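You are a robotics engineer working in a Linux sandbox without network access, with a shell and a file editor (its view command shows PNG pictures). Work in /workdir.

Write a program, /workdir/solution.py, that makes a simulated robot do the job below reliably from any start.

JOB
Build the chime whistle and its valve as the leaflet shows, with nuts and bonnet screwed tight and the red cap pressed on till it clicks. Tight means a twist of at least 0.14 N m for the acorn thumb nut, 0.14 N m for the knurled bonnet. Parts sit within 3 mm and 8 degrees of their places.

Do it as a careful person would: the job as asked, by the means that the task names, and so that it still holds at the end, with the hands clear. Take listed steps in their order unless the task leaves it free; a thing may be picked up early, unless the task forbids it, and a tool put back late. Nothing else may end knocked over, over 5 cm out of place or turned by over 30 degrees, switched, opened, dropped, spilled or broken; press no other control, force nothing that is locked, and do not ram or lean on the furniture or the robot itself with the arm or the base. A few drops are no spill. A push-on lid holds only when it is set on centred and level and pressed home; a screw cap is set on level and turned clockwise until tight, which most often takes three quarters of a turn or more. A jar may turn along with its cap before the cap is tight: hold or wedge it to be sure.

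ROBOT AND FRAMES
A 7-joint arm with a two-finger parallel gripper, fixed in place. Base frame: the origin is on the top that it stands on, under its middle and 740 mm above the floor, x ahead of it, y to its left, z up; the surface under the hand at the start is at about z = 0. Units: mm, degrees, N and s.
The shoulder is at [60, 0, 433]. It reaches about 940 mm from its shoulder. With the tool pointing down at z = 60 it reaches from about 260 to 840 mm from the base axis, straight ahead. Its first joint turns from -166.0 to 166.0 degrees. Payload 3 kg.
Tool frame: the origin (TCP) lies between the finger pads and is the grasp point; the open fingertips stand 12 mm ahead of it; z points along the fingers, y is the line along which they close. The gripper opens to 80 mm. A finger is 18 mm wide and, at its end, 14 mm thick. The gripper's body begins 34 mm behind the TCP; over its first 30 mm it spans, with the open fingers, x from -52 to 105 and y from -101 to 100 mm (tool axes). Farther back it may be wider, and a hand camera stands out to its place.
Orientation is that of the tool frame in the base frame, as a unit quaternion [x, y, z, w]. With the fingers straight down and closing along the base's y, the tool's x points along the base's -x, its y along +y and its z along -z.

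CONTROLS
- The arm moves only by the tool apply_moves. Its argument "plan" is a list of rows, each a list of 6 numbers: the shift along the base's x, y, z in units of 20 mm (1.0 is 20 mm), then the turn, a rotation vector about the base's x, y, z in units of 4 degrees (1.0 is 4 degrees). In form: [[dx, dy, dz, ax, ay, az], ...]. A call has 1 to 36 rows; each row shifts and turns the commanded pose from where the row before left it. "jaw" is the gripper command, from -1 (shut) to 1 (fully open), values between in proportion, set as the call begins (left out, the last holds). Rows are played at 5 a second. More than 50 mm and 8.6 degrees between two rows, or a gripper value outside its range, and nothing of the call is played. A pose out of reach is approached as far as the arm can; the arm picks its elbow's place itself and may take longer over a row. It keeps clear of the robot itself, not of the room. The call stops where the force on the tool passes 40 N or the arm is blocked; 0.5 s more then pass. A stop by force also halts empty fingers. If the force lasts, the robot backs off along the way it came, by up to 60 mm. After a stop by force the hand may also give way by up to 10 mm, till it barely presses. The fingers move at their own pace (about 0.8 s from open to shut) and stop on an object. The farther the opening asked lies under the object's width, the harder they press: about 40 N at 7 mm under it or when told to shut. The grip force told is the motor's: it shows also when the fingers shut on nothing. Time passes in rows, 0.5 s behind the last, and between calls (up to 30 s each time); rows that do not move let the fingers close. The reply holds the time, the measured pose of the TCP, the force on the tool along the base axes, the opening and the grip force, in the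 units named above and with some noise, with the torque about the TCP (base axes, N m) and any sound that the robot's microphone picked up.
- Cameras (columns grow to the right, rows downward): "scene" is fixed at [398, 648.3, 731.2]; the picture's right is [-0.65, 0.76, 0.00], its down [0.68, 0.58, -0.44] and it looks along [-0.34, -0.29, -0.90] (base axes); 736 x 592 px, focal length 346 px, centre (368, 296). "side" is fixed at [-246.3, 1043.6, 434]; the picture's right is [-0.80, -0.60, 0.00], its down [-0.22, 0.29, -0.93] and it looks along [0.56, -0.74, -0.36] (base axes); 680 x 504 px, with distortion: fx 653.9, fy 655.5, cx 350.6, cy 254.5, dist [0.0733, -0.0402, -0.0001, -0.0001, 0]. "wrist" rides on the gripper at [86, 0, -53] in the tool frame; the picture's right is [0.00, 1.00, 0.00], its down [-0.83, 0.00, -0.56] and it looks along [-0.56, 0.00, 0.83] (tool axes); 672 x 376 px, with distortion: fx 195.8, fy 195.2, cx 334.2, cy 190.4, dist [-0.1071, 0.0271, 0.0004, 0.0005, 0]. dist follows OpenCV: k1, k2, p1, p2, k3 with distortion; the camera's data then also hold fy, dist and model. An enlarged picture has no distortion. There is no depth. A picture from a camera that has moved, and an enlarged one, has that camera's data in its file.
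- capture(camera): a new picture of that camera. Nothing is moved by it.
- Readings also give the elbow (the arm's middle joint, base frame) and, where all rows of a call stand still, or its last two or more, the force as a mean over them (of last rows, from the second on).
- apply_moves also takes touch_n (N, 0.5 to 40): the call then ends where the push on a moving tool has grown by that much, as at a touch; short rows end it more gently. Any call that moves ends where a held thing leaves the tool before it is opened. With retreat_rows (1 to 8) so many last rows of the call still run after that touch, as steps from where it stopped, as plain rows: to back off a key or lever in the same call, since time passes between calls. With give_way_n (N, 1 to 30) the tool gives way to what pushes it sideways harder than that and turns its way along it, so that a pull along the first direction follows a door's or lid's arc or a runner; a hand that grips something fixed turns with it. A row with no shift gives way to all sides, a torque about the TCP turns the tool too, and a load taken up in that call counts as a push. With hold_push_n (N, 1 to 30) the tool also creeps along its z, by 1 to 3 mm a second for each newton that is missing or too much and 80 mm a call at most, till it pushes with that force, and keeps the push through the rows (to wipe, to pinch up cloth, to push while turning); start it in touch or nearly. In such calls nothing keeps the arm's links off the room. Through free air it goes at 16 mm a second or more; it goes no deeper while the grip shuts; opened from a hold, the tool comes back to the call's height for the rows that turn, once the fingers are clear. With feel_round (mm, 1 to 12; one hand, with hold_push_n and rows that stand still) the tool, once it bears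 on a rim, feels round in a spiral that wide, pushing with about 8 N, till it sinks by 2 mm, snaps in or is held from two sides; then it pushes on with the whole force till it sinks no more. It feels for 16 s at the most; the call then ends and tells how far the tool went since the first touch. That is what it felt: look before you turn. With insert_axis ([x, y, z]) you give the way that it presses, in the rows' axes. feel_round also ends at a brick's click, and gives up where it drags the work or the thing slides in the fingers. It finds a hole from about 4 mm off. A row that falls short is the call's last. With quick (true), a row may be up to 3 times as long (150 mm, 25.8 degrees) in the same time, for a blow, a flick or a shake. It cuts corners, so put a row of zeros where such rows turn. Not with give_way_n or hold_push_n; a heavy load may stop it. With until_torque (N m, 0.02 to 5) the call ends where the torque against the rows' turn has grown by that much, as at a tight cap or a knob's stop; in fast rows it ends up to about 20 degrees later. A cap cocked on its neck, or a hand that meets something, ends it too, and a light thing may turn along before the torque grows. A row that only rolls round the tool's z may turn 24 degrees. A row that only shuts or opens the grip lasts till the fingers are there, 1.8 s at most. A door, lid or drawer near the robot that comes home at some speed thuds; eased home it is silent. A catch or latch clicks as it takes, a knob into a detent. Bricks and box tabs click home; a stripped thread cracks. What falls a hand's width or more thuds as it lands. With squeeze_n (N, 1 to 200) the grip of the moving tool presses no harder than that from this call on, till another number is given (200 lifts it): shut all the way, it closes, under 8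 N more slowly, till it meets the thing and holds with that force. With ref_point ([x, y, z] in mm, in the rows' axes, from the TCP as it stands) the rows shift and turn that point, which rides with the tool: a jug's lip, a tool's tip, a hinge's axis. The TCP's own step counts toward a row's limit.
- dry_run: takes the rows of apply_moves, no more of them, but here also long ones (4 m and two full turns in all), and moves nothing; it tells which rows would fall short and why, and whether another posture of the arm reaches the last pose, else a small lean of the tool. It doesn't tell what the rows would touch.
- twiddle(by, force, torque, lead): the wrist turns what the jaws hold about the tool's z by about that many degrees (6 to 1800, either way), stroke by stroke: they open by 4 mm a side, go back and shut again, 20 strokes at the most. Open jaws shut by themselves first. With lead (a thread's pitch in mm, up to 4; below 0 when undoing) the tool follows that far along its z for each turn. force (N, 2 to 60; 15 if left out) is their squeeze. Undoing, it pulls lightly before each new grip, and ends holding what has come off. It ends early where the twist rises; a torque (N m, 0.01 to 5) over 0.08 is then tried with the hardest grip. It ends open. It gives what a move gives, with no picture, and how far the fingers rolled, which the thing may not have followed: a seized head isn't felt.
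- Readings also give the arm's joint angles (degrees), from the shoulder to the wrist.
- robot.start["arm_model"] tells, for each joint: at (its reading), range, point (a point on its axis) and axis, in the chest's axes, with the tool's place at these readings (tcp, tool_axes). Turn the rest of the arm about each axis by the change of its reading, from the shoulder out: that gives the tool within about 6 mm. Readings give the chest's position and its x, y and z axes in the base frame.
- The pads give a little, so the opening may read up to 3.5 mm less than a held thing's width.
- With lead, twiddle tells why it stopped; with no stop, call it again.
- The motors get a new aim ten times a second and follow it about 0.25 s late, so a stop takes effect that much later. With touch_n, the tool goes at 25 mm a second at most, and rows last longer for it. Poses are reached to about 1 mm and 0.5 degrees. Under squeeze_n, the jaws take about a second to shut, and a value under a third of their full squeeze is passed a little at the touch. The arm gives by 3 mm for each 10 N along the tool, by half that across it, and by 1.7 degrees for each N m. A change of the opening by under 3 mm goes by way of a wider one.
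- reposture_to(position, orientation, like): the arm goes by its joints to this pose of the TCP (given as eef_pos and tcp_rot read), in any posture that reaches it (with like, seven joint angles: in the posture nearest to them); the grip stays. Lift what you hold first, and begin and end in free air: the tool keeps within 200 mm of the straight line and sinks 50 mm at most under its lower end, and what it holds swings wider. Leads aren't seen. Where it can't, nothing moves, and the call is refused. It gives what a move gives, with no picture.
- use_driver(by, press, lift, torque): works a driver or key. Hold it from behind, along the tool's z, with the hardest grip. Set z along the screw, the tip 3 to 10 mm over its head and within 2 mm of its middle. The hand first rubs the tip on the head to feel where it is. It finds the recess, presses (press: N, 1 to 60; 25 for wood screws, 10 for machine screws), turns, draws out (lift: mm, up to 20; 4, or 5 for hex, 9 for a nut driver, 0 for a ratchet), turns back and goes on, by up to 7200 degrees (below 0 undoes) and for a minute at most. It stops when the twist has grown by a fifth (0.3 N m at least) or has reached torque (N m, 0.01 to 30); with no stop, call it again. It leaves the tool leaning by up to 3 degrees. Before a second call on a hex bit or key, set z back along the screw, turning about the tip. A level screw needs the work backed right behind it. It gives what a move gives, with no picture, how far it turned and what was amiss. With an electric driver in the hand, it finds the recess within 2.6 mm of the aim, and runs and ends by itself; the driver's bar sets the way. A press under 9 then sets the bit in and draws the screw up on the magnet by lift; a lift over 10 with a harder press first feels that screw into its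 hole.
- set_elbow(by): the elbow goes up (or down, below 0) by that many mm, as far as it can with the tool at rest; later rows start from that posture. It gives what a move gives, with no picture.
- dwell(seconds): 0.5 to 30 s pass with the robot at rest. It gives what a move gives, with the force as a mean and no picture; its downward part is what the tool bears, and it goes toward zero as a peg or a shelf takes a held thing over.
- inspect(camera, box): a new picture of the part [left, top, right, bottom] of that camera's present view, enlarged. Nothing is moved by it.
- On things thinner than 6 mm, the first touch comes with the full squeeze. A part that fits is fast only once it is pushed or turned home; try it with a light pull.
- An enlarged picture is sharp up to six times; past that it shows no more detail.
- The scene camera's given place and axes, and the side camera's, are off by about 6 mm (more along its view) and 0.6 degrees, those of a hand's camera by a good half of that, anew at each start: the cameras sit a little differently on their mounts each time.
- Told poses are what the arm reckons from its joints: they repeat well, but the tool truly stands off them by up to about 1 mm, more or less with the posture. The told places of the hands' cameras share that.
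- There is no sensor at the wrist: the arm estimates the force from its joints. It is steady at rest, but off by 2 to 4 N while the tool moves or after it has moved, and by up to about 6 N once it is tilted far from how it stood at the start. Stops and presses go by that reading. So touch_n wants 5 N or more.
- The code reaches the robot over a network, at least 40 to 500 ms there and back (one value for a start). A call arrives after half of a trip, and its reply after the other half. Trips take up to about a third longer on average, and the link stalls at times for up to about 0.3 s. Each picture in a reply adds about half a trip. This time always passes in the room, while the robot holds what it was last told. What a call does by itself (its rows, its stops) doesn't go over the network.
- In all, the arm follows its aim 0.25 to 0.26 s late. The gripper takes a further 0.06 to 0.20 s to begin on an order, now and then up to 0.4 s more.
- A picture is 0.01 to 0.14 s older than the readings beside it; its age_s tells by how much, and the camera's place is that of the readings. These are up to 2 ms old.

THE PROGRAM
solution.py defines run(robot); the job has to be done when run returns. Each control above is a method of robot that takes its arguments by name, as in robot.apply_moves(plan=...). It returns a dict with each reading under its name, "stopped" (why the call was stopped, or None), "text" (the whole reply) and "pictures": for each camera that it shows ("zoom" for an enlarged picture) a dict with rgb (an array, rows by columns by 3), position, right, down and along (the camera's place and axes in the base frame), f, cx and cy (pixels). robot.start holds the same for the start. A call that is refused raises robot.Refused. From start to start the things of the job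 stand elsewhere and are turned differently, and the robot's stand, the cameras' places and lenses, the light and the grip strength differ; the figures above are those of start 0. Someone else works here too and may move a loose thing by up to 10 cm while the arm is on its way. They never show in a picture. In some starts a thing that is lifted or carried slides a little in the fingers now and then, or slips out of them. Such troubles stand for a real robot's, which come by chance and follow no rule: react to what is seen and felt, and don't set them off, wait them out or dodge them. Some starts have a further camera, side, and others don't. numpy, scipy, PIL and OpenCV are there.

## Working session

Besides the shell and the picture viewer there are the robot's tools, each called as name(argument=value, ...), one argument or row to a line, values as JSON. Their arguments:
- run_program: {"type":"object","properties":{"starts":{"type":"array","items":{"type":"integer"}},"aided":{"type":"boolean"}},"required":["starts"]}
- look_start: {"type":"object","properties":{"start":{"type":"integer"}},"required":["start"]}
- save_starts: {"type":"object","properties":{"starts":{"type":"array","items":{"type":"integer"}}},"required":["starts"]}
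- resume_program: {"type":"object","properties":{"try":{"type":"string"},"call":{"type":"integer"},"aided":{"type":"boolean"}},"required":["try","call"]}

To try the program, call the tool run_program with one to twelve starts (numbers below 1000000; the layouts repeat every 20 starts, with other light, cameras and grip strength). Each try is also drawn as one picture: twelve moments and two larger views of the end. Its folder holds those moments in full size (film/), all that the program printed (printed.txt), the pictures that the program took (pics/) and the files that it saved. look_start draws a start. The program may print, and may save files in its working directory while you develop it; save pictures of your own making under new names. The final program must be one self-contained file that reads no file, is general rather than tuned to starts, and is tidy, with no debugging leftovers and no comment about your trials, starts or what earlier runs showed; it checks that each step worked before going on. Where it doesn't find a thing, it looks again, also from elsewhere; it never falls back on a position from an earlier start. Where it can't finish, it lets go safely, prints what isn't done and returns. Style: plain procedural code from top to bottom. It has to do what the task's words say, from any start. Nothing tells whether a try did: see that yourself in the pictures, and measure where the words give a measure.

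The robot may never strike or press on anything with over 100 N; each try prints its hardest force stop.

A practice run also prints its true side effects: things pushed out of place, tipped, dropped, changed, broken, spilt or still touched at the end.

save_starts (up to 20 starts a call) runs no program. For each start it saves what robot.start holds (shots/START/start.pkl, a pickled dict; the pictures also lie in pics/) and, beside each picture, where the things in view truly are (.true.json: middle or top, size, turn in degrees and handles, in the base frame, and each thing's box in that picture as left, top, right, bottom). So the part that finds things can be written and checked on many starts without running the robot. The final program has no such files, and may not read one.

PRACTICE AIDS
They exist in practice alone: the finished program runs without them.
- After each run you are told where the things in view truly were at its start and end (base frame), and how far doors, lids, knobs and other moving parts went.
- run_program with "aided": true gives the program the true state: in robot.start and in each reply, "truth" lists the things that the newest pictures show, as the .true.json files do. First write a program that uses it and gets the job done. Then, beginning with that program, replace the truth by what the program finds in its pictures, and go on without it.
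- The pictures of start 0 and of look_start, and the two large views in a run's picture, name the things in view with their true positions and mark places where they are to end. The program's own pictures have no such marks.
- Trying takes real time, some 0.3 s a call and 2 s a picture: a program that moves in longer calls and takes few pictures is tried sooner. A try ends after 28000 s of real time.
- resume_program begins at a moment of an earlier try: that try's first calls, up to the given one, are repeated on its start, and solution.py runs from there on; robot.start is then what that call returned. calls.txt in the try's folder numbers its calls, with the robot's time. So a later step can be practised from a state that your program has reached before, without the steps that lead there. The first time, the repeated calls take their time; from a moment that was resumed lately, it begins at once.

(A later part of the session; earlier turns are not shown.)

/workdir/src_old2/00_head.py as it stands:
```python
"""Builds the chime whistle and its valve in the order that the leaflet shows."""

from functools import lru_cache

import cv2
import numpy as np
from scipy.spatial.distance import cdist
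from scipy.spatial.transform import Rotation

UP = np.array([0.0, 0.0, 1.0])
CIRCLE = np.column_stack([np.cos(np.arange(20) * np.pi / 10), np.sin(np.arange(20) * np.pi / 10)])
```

View /tmp/a.png

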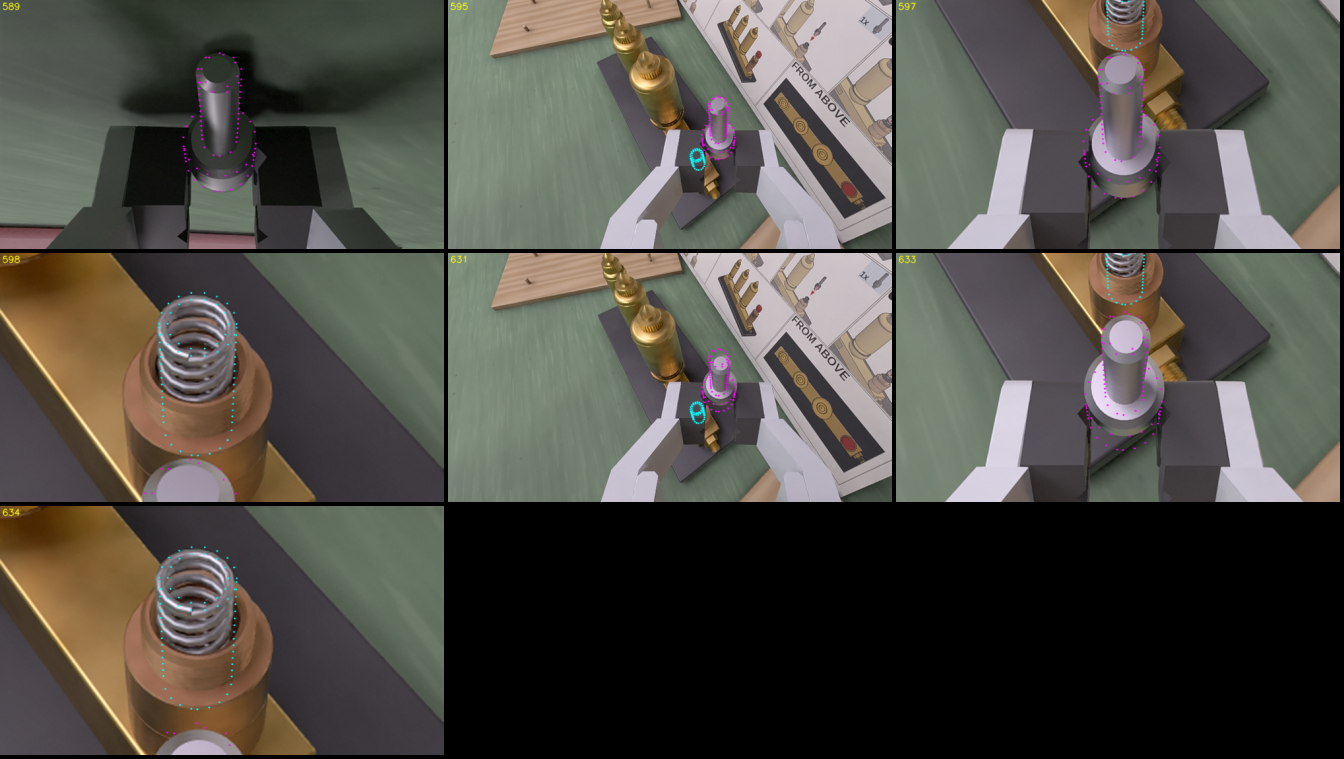

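```bash
cd /workdir && ls src dev && wc -l src/*.py && cat src/00_head.py src/10_shapes.py src/12_fixtures.py
```

```text
dev:
__pycache__
a1.py
a2.py
a3.py
aid.py
at.py
b1.py
base.py
c1.py
c2.py
c3.py
c4.py
c5.py
c6.py
c7.py
c8.py
dik.py
dv.py
ed.py
exp.py
exp2.py
furn.pkl
furn.py
kin.py
lf.py
mc.py
mc2.py
mm.sh
mock.py
pl.py
py
real.py
rect.py
rp.py
smoke.py
st.py
steel.py
steel2.py
t1.py
t2.py
t3.py
t4.py
tail.py
tq.py
tr.py
tv.sh
why.py
ws.py
yaw.py

src:
00_head.py
10_shapes.py
12_fixtures.py
15_hand.py
20_geom.py
30_camera.py
32_colour.py
35_models.py
40_arm.py
42_room.py
45_furniture.py
47_parts.py
50_motion.py
55_survey.py
60_plan.py
65_take.py
70_fit.py
80_screw.py
90_run.py
    11 src/00_head.py
    59 src/10_shapes.py
    47 src/12_fixtures.py
    20 src/15_hand.py
   105 src/20_geom.py
   219 src/30_camera.py
    30 src/32_colour.py
    37 src/35_models.py
    80 src/40_arm.py
   102 src/42_room.py
   112 src/45_furniture.py
   182 src/47_parts.py
   193 src/50_motion.py
   164 src/55_survey.py
   259 src/60_plan.py
   178 src/65_take.py
   121 src/70_fit.py
   107 src/80_screw.py
    82 src/90_run.py
  2108 total
"""Builds the chime whistle and its valve in the order that the leaflet shows."""

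from functools import lru_cache, reduce

import cv2
import numpy as np
from scipy.spatial.distance import cdist
from scipy.spatial.transform import Rotation

UP = np.array([0.0, 0.0, 1.0])
CIRCLE = np.column_stack([np.cos(np.arange(20) * np.pi / 10), np.sin(np.arange(20) * np.pi / 10)])
# ---------------------------------------------------------------- the kit

def turned(profile, pieces, colour, filled=0.9, crisp=1.0, sway=0.7, **more):
    """A lathe-turned part. The profile runs (radius, height) from the foot up the outside and back
    down the inside; pieces are the height ranges in which the outside is convex."""
    profile = np.array(profile, float)
    along = np.roll(profile, -1, 0) - profile
    normal = np.column_stack([along[:, 1], -along[:, 0]]) / np.linalg.norm(along, axis=1)[:, None]
    radius, height = profile.max(0)
    solid = np.zeros((int(height * 10) + 3, int(radius * 10) + 3), np.uint8)
    cv2.fillPoly(solid, [np.rint(profile * 10 + [0, 1]).astype(np.int32)], 1)
    solid = cv2.erode(solid, np.ones((3, 3), np.uint8))
    outside = profile[:np.flatnonzero(profile[:, 1] == height)[0] + 1]
    rings = []
    for low, high, widest in pieces:
        ring = outside[(outside[:, 1] >= low) & (outside[:, 1] <= high) & (outside[:, 0] <= widest)]
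        rings.append(np.vstack([np.column_stack([r * CIRCLE, np.full(len(CIRCLE), h)]) for r, h in ring]))
    sharp = (normal * np.roll(normal, 1, 0)).sum(1) < 0.8
    skin = [a + (b - a) * share for a, b in zip(outside, outside[1:])
            for share in np.linspace(0, 1, int(np.linalg.norm(b - a) / 6) + 1, endpoint=False)] + [outside[-1]]
    skin = np.array([(r * x, r * y, h) for r, h in skin for x, y in CIRCLE[::1 if r > 7 else 2]])
    return dict(profile=profile, normal=normal, sharp=sharp & (profile[:, 0] > 0.5), solid=solid, rings=rings, skin=skin,
                radius=radius, height=height, colour=colour, filled=filled, crisp=crisp, sway=sway, **more)


def chamber(r):
    profile = [(3.5, 0), (8, 0), (8, 2), (4 + 0.52 * r, 6.6), (r, 11.5), (r, 21), (r - 2, 21), (r - 2, 12), (3.5, 12)]
    return turned(profile, [(0, 21, r)], 'brass', kind='chamber', grips=[(h, 2 * r) for h in (16.5, 13, 9)],
                  rest=93 - np.degrees(np.arctan2(r - 8, 11.5)), sway=6)


def spindle(r, h):
    profile = [(3.5, 0), (6.5, 0), (6.5, 6.5), (r, 6.5), (r, 9.5), (6.5, 9.5), (6.5, h), (3.5, h)]
    return turned(profile, [(0, h, 6.5), (6.5, 9.5, r)], 'brass', kind='spindle', grips=[(h - 12, 13), (h - 24, 13)],
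                  rest=90 + np.degrees(np.arctan2(r - 6.5, h - 9.5)))


def bell(r, h):
    profile = [(r - 1.5, 0), (r, 0), (r, h - 7.5), (r + 0.4, h - 6.5), (r - 0.2, h - 5.5), (r - 0.3, h - 3), (r - 1.3, h - 1.2),
               (r - 3, h - 0.3), (r - 5, h), (3.5, h), (3.5, h - 3), (r - 1.5, h - 3)]
    return turned(profile, [(0, h, r + 1)], 'brass', kind='bell', grips=[(z, 2 * r) for z in (h - 15, h - 24, 14)], rest=90)


SHAPES = {
    'small chamber': chamber(13), 'middle chamber': chamber(16), 'large chamber': chamber(19),
    'small spindle': spindle(10.5, 57), 'middle spindle': spindle(13.5, 70), 'large spindle': spindle(16.5, 84),
    'small bell': bell(13, 45), 'middle bell': bell(16, 58), 'large bell': bell(19, 72),
    'nut': turned([(3.3, 0), (10.1, 0), (10.1, 10), (9, 11), (5.5, 11), (3.6, 13), (5.2, 14.8), (6, 17), (5.6, 19.5),
                   (3.8, 22.3), (0.6, 25), (0, 25), (0, 10), (3.3, 10)],
                  [(0, 11, 11), (13, 25, 7)], 'brass', kind='nut', grips=[(6, 20.2), (8, 20.2), (10.3, 20.2)], rest=117, sway=3,
                  top_grip=(18, 12)),
    'spring': turned([(4.5, 0), (5.75, 0), (5.75, 30), (4.5, 30)], [(0, 30, 6)], 'steel', 0.7, kind='spring', grips=[(24, 11.5)], rest=90),
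    'plunger': turned([(0, 0), (3, 0), (4, 1), (4, 9), (6.3, 9), (6.3, 18), (3, 18), (3, 43.5), (2.5, 44), (0, 44)],
                      [(0, 9, 4), (9, 18, 7), (18, 44, 3)], 'steel', 0.35, 0.72, kind='plunger', grips=[(33, 6), (14, 12.4)], rest=97),
    'bonnet': turned([(9.2, 0), (13, 0), (13, 30), (10.5, 33), (3.5, 33), (3.5, 24), (9.2, 24)],
                     [(0, 33, 13)], 'brass', kind='bonnet', grips=[(25, 26), (29, 26), (12, 26)], rest=90),
    'cap': turned([(3, 0), (11, 0), (11, 11), (10, 13), (7, 14.5), (0.1, 15), (0, 15), (0, 9), (3, 9)],
                  [(0, 15, 11)], 'red', kind='cap', grips=[(7, 22), (10, 22), (4, 22)], rest=90, sway=6),
}
SIZES = ('small', 'middle', 'large')
STUDS = {'small': (-92.0, 0, 113.0), 'middle': (-36.0, 0, 126.4), 'large': (26.0, 0, 140.0)}
VALVE = np.array([92.0, 0, 64.0])
PLATE = np.array([(-124.5, -44.6, 0), (124.5, 44.6, 11.7)])
BAR = np.array([(-111.8, -13.2, 11.7), (109.3, 13.2, 31.8)])
FITTINGS = [(turned([(0, 0), (3, 0), (3, z - 34), (1.6, z - 32), (0, z - 32)], [(0, z, 3)], 'steel'), np.array([x, 0, 32.0]))
            for x, _, z in STUDS.values()]
FITTINGS.append((turned([(0, 0), (12, 0), (12, 24.5), (9, 24.5), (9, 31), (8, 32), (6.7, 32), (6.7, 12), (0, 12)],
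                        [(0, 24.5, 12), (24.5, 32, 9)], 'copper'), VALVE - 32 * UP))
STAND = np.array([(-220, -135, 55), (155, 225, 102)], float)
BOARD = np.array([(-150, -110, 0), (150, 110, 10)], float)
PEGS = np.array([(x, y) for x in (-100, 100) for y in (-72, 0, 72)] + [(0, -55), (0, 55)], float)
LEAFLET = np.array([(0, -212.5, 2), (0, 212.5, 307)], float)
LEAFLET_LEAN = 30.0
EASEL = np.array([[(0, -214, -20), (195, 214, 5)], [(110, -155, 0), (225, 155, 200)]], float)  # its foot and its strut
WALL = 226.0
MAP_STEP = 5.0
MAP = np.dstack(np.meshgrid(np.arange(-500, 1000, MAP_STEP), np.arange(-950, 950, MAP_STEP)))


def step(title, name, onto, bare, entry, inside, home, drop=0.0, push=12, **more):
    """A step of the leaflet. The part goes onto something of which the top bare mm can be seen. Entry,
    inside and home are heights of its foot: as it meets that, as it is surely on, and as it sits.
    It is pushed on with up to push N and may be let go up to drop mm short of home."""
    over = onto[1] + onto[0]['height'] * UP
    return dict(title=title, name=name, onto=onto, over=over, bare=bare, entry=entry, inside=inside, home=home, drop=drop, push=push, **more)


def leaflet_steps():
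    studs = [(size, stud, STUDS[size][2]) for size, stud in zip(SIZES, FITTINGS)]
    steps = [step(f'{size} chamber', f'{size} chamber', stud, 20, tip, tip - 8, 31.8, 66) for size, stud, tip in studs]
    steps += [step(f'{size} spindle', f'{size} spindle', stud, 20, tip, tip - 8, 44.2, 20) for size, stud, tip in studs]
    for size, stud, tip in studs:
        entry = tip + 3 - SHAPES[f'{size} bell']['height']
        steps.append(step(f'{size} bell', f'{size} bell', stud, 10, entry, entry - 5, 61.0, 2))
    for size, stud, tip in studs:
        tight = 61.0 + SHAPES[f'{size} bell']['height']
        steps.append(step(f'nut on the {size} bell', 'nut', stud, 6, tip, tip + 2, tip - 1.5, tight=tight, grip=(15,)))
    spring, plunger = SHAPES['spring'], SHAPES['plunger']
    return steps + [
        step('spring', 'spring', FITTINGS[3], 8, 64, 59, 44, 10),
        step('plunger', 'plunger', (spring, VALVE - 20 * UP), 6, 74, 70, 65.5),
        step('bonnet', 'bonnet', (plunger, VALVE + 2 * UP), 18, 86, 62.7, 60.3, tight=56.5, grip=(27, 30, 33, 35, 37)),
        step('red cap', 'cap', (plunger, VALVE + 2 * UP), 14, 110, 105, 101.5, push=18)]


STEPS = leaflet_steps()
```

```bash
cd /workdir && cat src/65_take.py src/70_fit.py
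```

```text
# ---------------------------------------------------------------- taking a part

def rise(cell, height=120):
    """Lifts the hand straight up, slowly at first, until nothing of it hangs below height or the arm gets cramped."""
    p, R = cell['aim']
    slide(cell, p + 20 * UP, R, speed=50, rest=0)
    ups = np.arange(max(height - lowest(cell, p, R), 25), 24, -15)
    slide(cell, p + next((up for up in ups if track(cell['joints'], p + up * UP, R) is not None), 25) * UP, rest=2)


def look_for(cell, name, spot):
    """Searches for a part that is not where it was: first round a spot, then all over the table."""
    away = np.linalg.norm(MAP - spot[:2], axis=2)
    search(cell, [name], np.exp(-(away / 120) ** 2) + 0.15 * np.exp(-away / 250), 4)
    if missing(cell, [name]) and not any(part['name'] == name and part['merit'] > SURE - 0.15 for part in cell['loose']):
        rise(cell, 250)
        search(cell, [name], specks(cell, look_around(cell, (-70, 0, 70), 350)) + 0.1 * np.exp(-away / 250), 9)


def confirm(cell, part):
    """Looks closely at a loose part. Gives it as it is seen now, or None if it is not there."""
    cell['loose'] = [other for other in cell['loose'] if other is not part]
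    flat = explain(cell, look_at(cell, surface(part), 20))
    fits = [settle(cell, flat, part['name'], part['axis'], middle(part) * [1, 1, 0], spans) for spans in ((3, 2) + FINE_SPANS[:5], FINE_SPANS[1:5])]
    expected = max(fits, key=lambda fit: fit['likeness'])
    if expected['likeness'] > SURE + 0.15 and expected['seen'] > 0.15:
        found = [dict(expected, merit=expected['likeness'])]
    else:
        found = [new for new in parts_in(cell, flat) if new['seen'] > 0.6]
        found += [dict(expected, merit=expected['likeness'] - 0.05)] * (int(expected['likeness'] > SURE - 0.1 and expected['seen'] > 0.15))
    for new in found:
        merge(cell, new)
    same = [new for new in cell['loose'] if any(new is other for other in found) and new['name'] == part['name'] and new['merit'] > SURE - 0.15]
    return min(same, key=lambda new: np.linalg.norm(middle(new) - middle(part)), default=None)


def approach(cell, part, step):
    """Brings the hand over a part and checks that it is as expected. Gives the part and its grasp."""
    for _ in range(4):
        plan = plan_pick(cell, part, step, anyhow=step is None)
        if plan is None:
            return part, None
        cell['tried'].append((plan['p'], plan['R']))
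        try:
            travel(cell, plan['p'] + HOVER * plan['way'], plan['R'], plan['posture'], opening=plan['opening'])
        except NoWay:
            continue
        seen = confirm(cell, part)
        if seen is None:
            cell['lost'] = part['name'], middle(part)
            raise Trouble(f"the {part['name']} is not where it was")
        R = spin(np.degrees(np.cross(part['axis'], seen['axis']))) @ plan['R']
        p = seen['foot'] - R @ plan['hold'].get('open', plan['hold'])['foot']
        alike = angle_between(part['axis'], seen['axis']) < 9 and np.linalg.norm(p - plan['p']) < 9
        if alike and hand_clearance(room_of(cell, seen, False), p, R, plan['opening']) > 0:
            return seen, dict(plan, p=p, R=R)
        part = seen
        cell['tried'].pop()
    raise Trouble(f"the {part['name']} could not be approached")


def fit_held(view, hold, spans):
    """Fits the held part to a picture, in the tool frame."""
    p, R, _ = view['tool']
    part, support = fit_part([view], dict(hold, foot=p + R @ hold['foot'], axis=R @ hold['axis']), [2, 0.4, 2, 0.2, 2, 0.2], spans, R)
    return dict(hold, foot=(part['foot'] - p) @ R, axis=part['axis'] @ R, support=support)


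def take(cell, part, plan):
    """Grips a part, notes how it looks in the fingers, and lifts it."""
    go(cell, plan['p'] + 16 * plan['way'], plan['R'], rest=0)
    slide(cell, plan['p'], speed=25, rest=2, touch_n=10)
    short = np.linalg.norm(cell['p'] - plan['p'])
    if short < 2.5:
        set_jaws(cell, 0)
    cell['loose'] = [other for other in cell['loose'] if other is not part]
    if short >= 2.5 or not -3.5 < cell['opening'] - plan['hold']['width'] < 1.5:
        set_jaws(cell, plan['opening'])
        slide(cell, cell['p'] + 50 * plan['way'])
        cell['lost'] = part['name'], middle(part)
        raise Trouble(f"the {part['name']} was not gripped")
    foot, axis = plan['p'] + plan['R'] @ plan['hold']['foot'], plan['R'] @ plan['hold']['axis']
    hold = dict(plan['hold'], foot=(foot - cell['p']) @ cell['R'], axis=axis @ cell['R'], gap=cell['opening'])
    view = look_at(cell, surface(dict(part, foot=foot, axis=axis)), 9)
    hold['look'] = fit_held(view, hold, FINE_SPANS)
    # The camera tells a sideways offset well, and one across its line of sight only for a leaning part.
    offset = middle(hold['look']) - middle(hold)
    across = unit(np.cross([0, 1, 0], middle(hold) - cell['mount'][0]))
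    if hold['look']['support'] > 0.4:
        hold['foot'] = hold['foot'] + offset * [0, 1, 0] + across * np.dot(across, offset) * (abs(np.dot(across, hold['axis'])) < 0.5)
    cell['held'] = hold
    go(cell, plan['p'] + HOVER * plan['way'], rest=0)


def check_hold(cell):
    """Looks whether the held part has slid in the fingers, and allows for it. Tells by how many mm."""
    hold = cell['held']
    before, view = hold['look'], look_at(cell, carried(cell, cell['p'], cell['R']), 9)
    now = fit_held(view, before, FINE_SPANS)
    if now['support'] < 0.8 * before['support']:
        p, R, _ = view['tool']
        for pitch in (0, -12, 12, -28, 28):
            guess = dict(before, foot=hold['pivot'] + turn(1, pitch) @ (before['foot'] - hold['pivot']), axis=turn(1, pitch) @ before['axis'])
            shift = best_shift(view, *outline(SHAPES[hold['name']], p + R @ guess['foot'], R @ guess['axis'], view['p']), 8) @ R
            for way in (hold['axis'], np.cross([0, 1, 0], hold['axis'])):
                across = unit(np.cross([0, 1, 0], middle(hold) - cell['mount'][0]))
                slid = way * np.dot(shift, across) / np.copysign(max(abs(np.dot(way, across)), 0.4), np.dot(way, across))
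                other = fit_held(view, dict(guess, foot=guess['foot'] + slid), (2.5, 2) + FINE_SPANS)
                now = other if other['support'] > now['support'] + 0.05 else now
    if now['support'] < 0.55 * before['support']:
        hold['unsure'] = True
        raise Trouble(f"the {hold['name']} has shifted in the fingers")
    slid = np.abs(surface(now) - surface(before)).max()
    if slid > 0.8:
        hold.update(foot=hold['foot'] + now['foot'] - before['foot'], axis=unit(hold['axis'] + now['axis'] - before['axis']), look=now)
    return slid


def let_go(cell, spare=8):
    hold, cell['held'] = cell['held'], None
    set_jaws(cell, max(hold['width'], cell['opening']) + spare)


def set_down(cell, tilt):
    """Puts the held part down on free ground and finds out how it has come to rest."""
    name, plan = cell['held']['name'], plan_setting_down(cell, tilt)
    if plan is None:
        raise NoWay(f'no room to put the {name} down')
    cell['tried'].append((plan['p'], plan['R']))
    travel(cell, plan['p'] + HOVER * UP, plan['R'], plan['posture'], rest=0)
    go(cell, plan['p'] + 15 * UP, plan['R'], rest=0)
    slide(cell, plan['p'], speed=25, touch_n=8)
    let_go(cell, 10)
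    rise(cell)
    cell['lost'] = name, plan['spot']


def lay_aside(cell, part):
    """Moves a part to free ground; one that stands on its head is laid on its side. Tells whether it could."""
    part, plan = approach(cell, part, None)
    if plan is not None:
        take(cell, part, plan)
        tilt = angle_between(part['axis'], UP)
        set_down(cell, 90 if tilt > 160 else tilt)
    return plan is not None


def hemmed_in(cell, part):
    """Whether a part close to the manifold would be out of the hand's reach by the time that its turn comes."""
    due = max(k for k, step in enumerate(STEPS) if step['name'] == part['name'])
    if len(cell['built']) >= min(due, 9) or part['merit'] <= SURE or box_distance(relative(cell['manifold'], middle(part)), *BAR) > 220:
        return False
    if 'hemmed in' not in part:
        upright = part['axis'][2] > 0.99
        built = [dict(name=step['name'], axis=UP, foot=step['over'] * [1, 1, 0] + [0, side * upright, step['home']]) for step in STEPS[:due] for side in (-4, 4)]
        loose = [other for other in cell['loose'] if any(step['name'] == other['name'] for step in STEPS[due:])]
        part['hemmed in'] = plan_pick(dict(cell, built=built, loose=loose), part, None if upright else STEPS[due]) is None
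    return part['hemmed in']


def fetch(cell, step):
    """Takes a step's part so that it can be put on, or else moves a part that is badly placed."""
    name = step['name']
    for part in cell['loose']:
        if hemmed_in(cell, part) and lay_aside(cell, part):
            return
    candidates = [part for part in cell['loose'] if part['name'] == name]
    if not candidates:
        cell['lost'] = name, placed(cell['manifold'], np.zeros(3))
        raise Trouble(f'the {name} is not in sight')
    candidates.sort(key=lambda part: min(part['merit'], SURE + 0.1) + 0.1 * part['axis'][2] - np.linalg.norm(part['foot'] - cell['p']) / 1e4)
    for part in [other for other in candidates[::-1] if other['merit'] > SURE] or candidates[-1:]:
        part, plan = approach(cell, part, step)
        if plan is not None:
            return take(cell, part, plan)
    nearby = sorted(cell['loose'], key=lambda other: np.linalg.norm(middle(other) - middle(part)))
    if not any(lay_aside(cell, other) for other in nearby[:4] if np.linalg.norm(middle(other) - middle(part)) < 130):
        raise Trouble(f'the {name} cannot be taken')
# ---------------------------------------------------------------- putting a part on

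def refit_manifold(cell, view, pose, spans):
    keep = lambda view, points: ~hidden_by_hand(view, cell['held'], points)
    values, support, _ = fit_manifold(cell, [view], pose, [4, 4, 2, 0.01] + [0.001] * 6, spans, keep)
    return values[:3], support


def track_manifold(cell):
    """Measures the manifold's place anew, and searches for it if it has gone. Tells by how many mm it has moved."""
    before = manifold_points(cell)
    pose, support = refit_manifold(cell, look_at(cell, before, 15), cell['manifold'], [3, 2, 1.5, 1, 0.7, 0.5, 0.4])
    for _ in range(4):
        if support > 0.5:
            cell['manifold'] = pose
            return np.linalg.norm(manifold_points(cell) - before, axis=1).max()
        rise(cell, 200)
        if stand_over(cell, placed(cell['manifold'], 60 * UP), 400):
            found = find_manifold(cell, [photograph(cell)], near(cell['manifold'], 160), 0.4)
            view = look_at(cell, before, 110)
            starts = [cell['manifold']] + ([] if found is None else [found, found + [0, 0, 180]])
            pose, support = max((refit_manifold(cell, view, start, [10, 8, 6, 4, 3, 2, 1.5, 1, 0.7]) for start in starts), key=lambda fit: fit[1])
            before = before + 1000 * UP * (support > 0.5)
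    raise Trouble('the manifold was not found again')


def find_tip(cell, shape, foot, low, high):
    """Where the axis of something upright on the manifold is, going by its edges between two heights."""
    foot = placed(cell['manifold'], foot)
    view = look_at(cell, foot * [1, 1, 0] + np.array([low * UP, high * UP]), shape['radius'] + 8)
    keep = lambda view, points: (points[:, 2] > low) & (points[:, 2] < high + 1) & ~hidden_by_hand(view, cell['held'], points)
    model = part_model(shape, lambda values: (foot + np.append(values, 0), UP), 0.5)
    fits = [fit_edges([view], model, np.zeros(2), [1.5, 1.5], FINE_SPANS, keep)]
    if shape['colour'] == 'steel' and 'kind' in shape:
        fits += [fit_edges([view], model, 2 * way, [1.5, 1.5], FINE_SPANS[1:], keep) for way in CIRCLE[::3]]
    values, support, _ = max(fits, key=lambda fit: fit[1] - 0.01 * np.linalg.norm(fit[0]))
    return (foot + np.append(values, 0)) * [1, 1, 0], support


def bring(cell, step):
    """Carries the held part to its seat and measures both. Gives the plan, with the seat's place."""
    for _ in range(4):
        plan = plan_placing(cell, room_of(cell), cell['held'], step)
        if plan is None:
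            cell['held']['unsure'] = True
            raise Trouble(f"the {step['name']} cannot be put on as it is held")
        cell['tried'].append((plan['home'], plan['R']))
        try:
            travel(cell, plan['high'][0], plan['R'], plan['high'][1])
        except NoWay:
            continue
        if track_manifold(cell) > 5:
            continue
        go(cell, plan['view'], plan['R'], rest=2)
        if check_hold(cell) > 4:
            continue
        plan['tip'], support = find_tip(cell, *step['onto'], step['over'][2] - step['bare'], step['over'][2])
        if support > 0.3:
            return plan
    raise Trouble(f"the seat of the {step['name']} could not be measured")


def lower_onto(cell, step, plan):
    """Lowers the held part onto its seat; where it lands on the rim, lifts it and feels for the hole."""
    hold = cell['held']
    R = upright_frame(hold, plan['azimuth'])
    first, last = plan['tip'] - R @ hold['foot'], placed(cell['manifold'], step['over']) * [1, 1, 0] - R @ hold['foot']
    last = last if step['name'] in ('plunger', 'bonnet', 'cap') else first
    goal = step['home'] + plan['drop'] - (3 if step['drop'] == 0 and step['name'] != 'plunger' else 0)
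    go(cell, first + max(step['over'][2] + 12, (cell['p'] - first)[2]) * UP, R, rest=0)
    offset, around = np.zeros(3), [size * np.append(way, 0) for size, ways in ((1.4, CIRCLE[:18:3]), (2.8, CIRCLE[::2])) for way in ways]
    for attempt in range(14):
        go(cell, first + offset + (step['entry'] + 4) * UP, R, speed=90, rest=2)
        before = cell['p'] - cell['aim'][0]
        reply = slide(cell, first + offset + max(goal, step['entry'] - 7) * UP, speed=25, rest=0, touch_n=step['push']) if last is not first else None
        if not (reply and reply['stopped']):
            slide(cell, last + offset + goal * UP, speed=25, touch_n=step['push'])
        if (cell['p'] - first)[2] < step['inside']:
            return
        pushed = (cell['p'] - first - offset - before) * [1, 1, 0]
        offset = offset + 0.9 * unit(pushed) if np.linalg.norm(pushed) > 0.3 and attempt % 3 < 2 else around.pop(0)
    raise Trouble(f"the {step['name']} does not go on")


def seated(cell, step, height):
    """Looks whether a step's part sits on its seat, with its foot at about that height."""
    part = dict(name=step['name'], axis=UP, foot=placed(cell['manifold'], step['over'] * [1, 1, 0] + height * UP))
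    others = [(SHAPES[other['name']], placed(cell['manifold'], other['foot'])) for other in cell['built'] if other['step'] != step['title']]
    others = [(shape, foot) for shape, foot in others + [(FITTINGS[3][0], placed(cell['manifold'], FITTINGS[3][1]))]
              if np.linalg.norm((foot - part['foot'])[:2]) > 5 or foot[2] + shape['height'] < height + SHAPES[part['name']]['height'] - 3]

    def keep(view, points):
        return ~np.any([behind_part(shape, foot, UP, points, view['p']) for shape, foot in others], 0)
    for attempt in range(3):
        if attempt == 0 or stand_over(cell, middle(part), 190):
            view = look_at(cell, surface(part), 12)
            fits = [fit_part([view], dict(part, foot=part['foot'] + up * UP), [0.8, 0.8, 1.5, 1, 1, 0.01], FINE_SPANS, keep=keep) for up in (0, 2.5, -2.5)]
            found, support = max(fits, key=lambda fit: fit[1])
            if support > 0.5 * SHAPES[part['name']]['crisp'] and abs(found['foot'][2] - height) < 4:
                return True
    return False


def enter_built(cell, step, height):
    cell['built'] = [part for part in cell['built'] if part['step'] != step['title']]
    cell['built'].append(dict(step=step['title'], name=step['name'], axis=UP, foot=step['over'] * [1, 1, 0] + height * UP))


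def put_on(cell, step):
    """Puts the held part on its seat, lets go and sees that it has stayed there."""
    plan, cell['clicked'] = bring(cell, step), False
    lower_onto(cell, step, plan)
    if 'tight' in step:
        start_thread(cell, step)
    spot = cell['p']
    let_go(cell)
    rise(cell, max(step['over'][2], step['home'] + SHAPES[step['name']]['height']) + 20)
    if not seated(cell, step, step['home']):
        cell['lost'] = step['name'], spot
        raise Trouble(f"the {step['name']} is not on its seat")
    enter_built(cell, step, step['home'])
```

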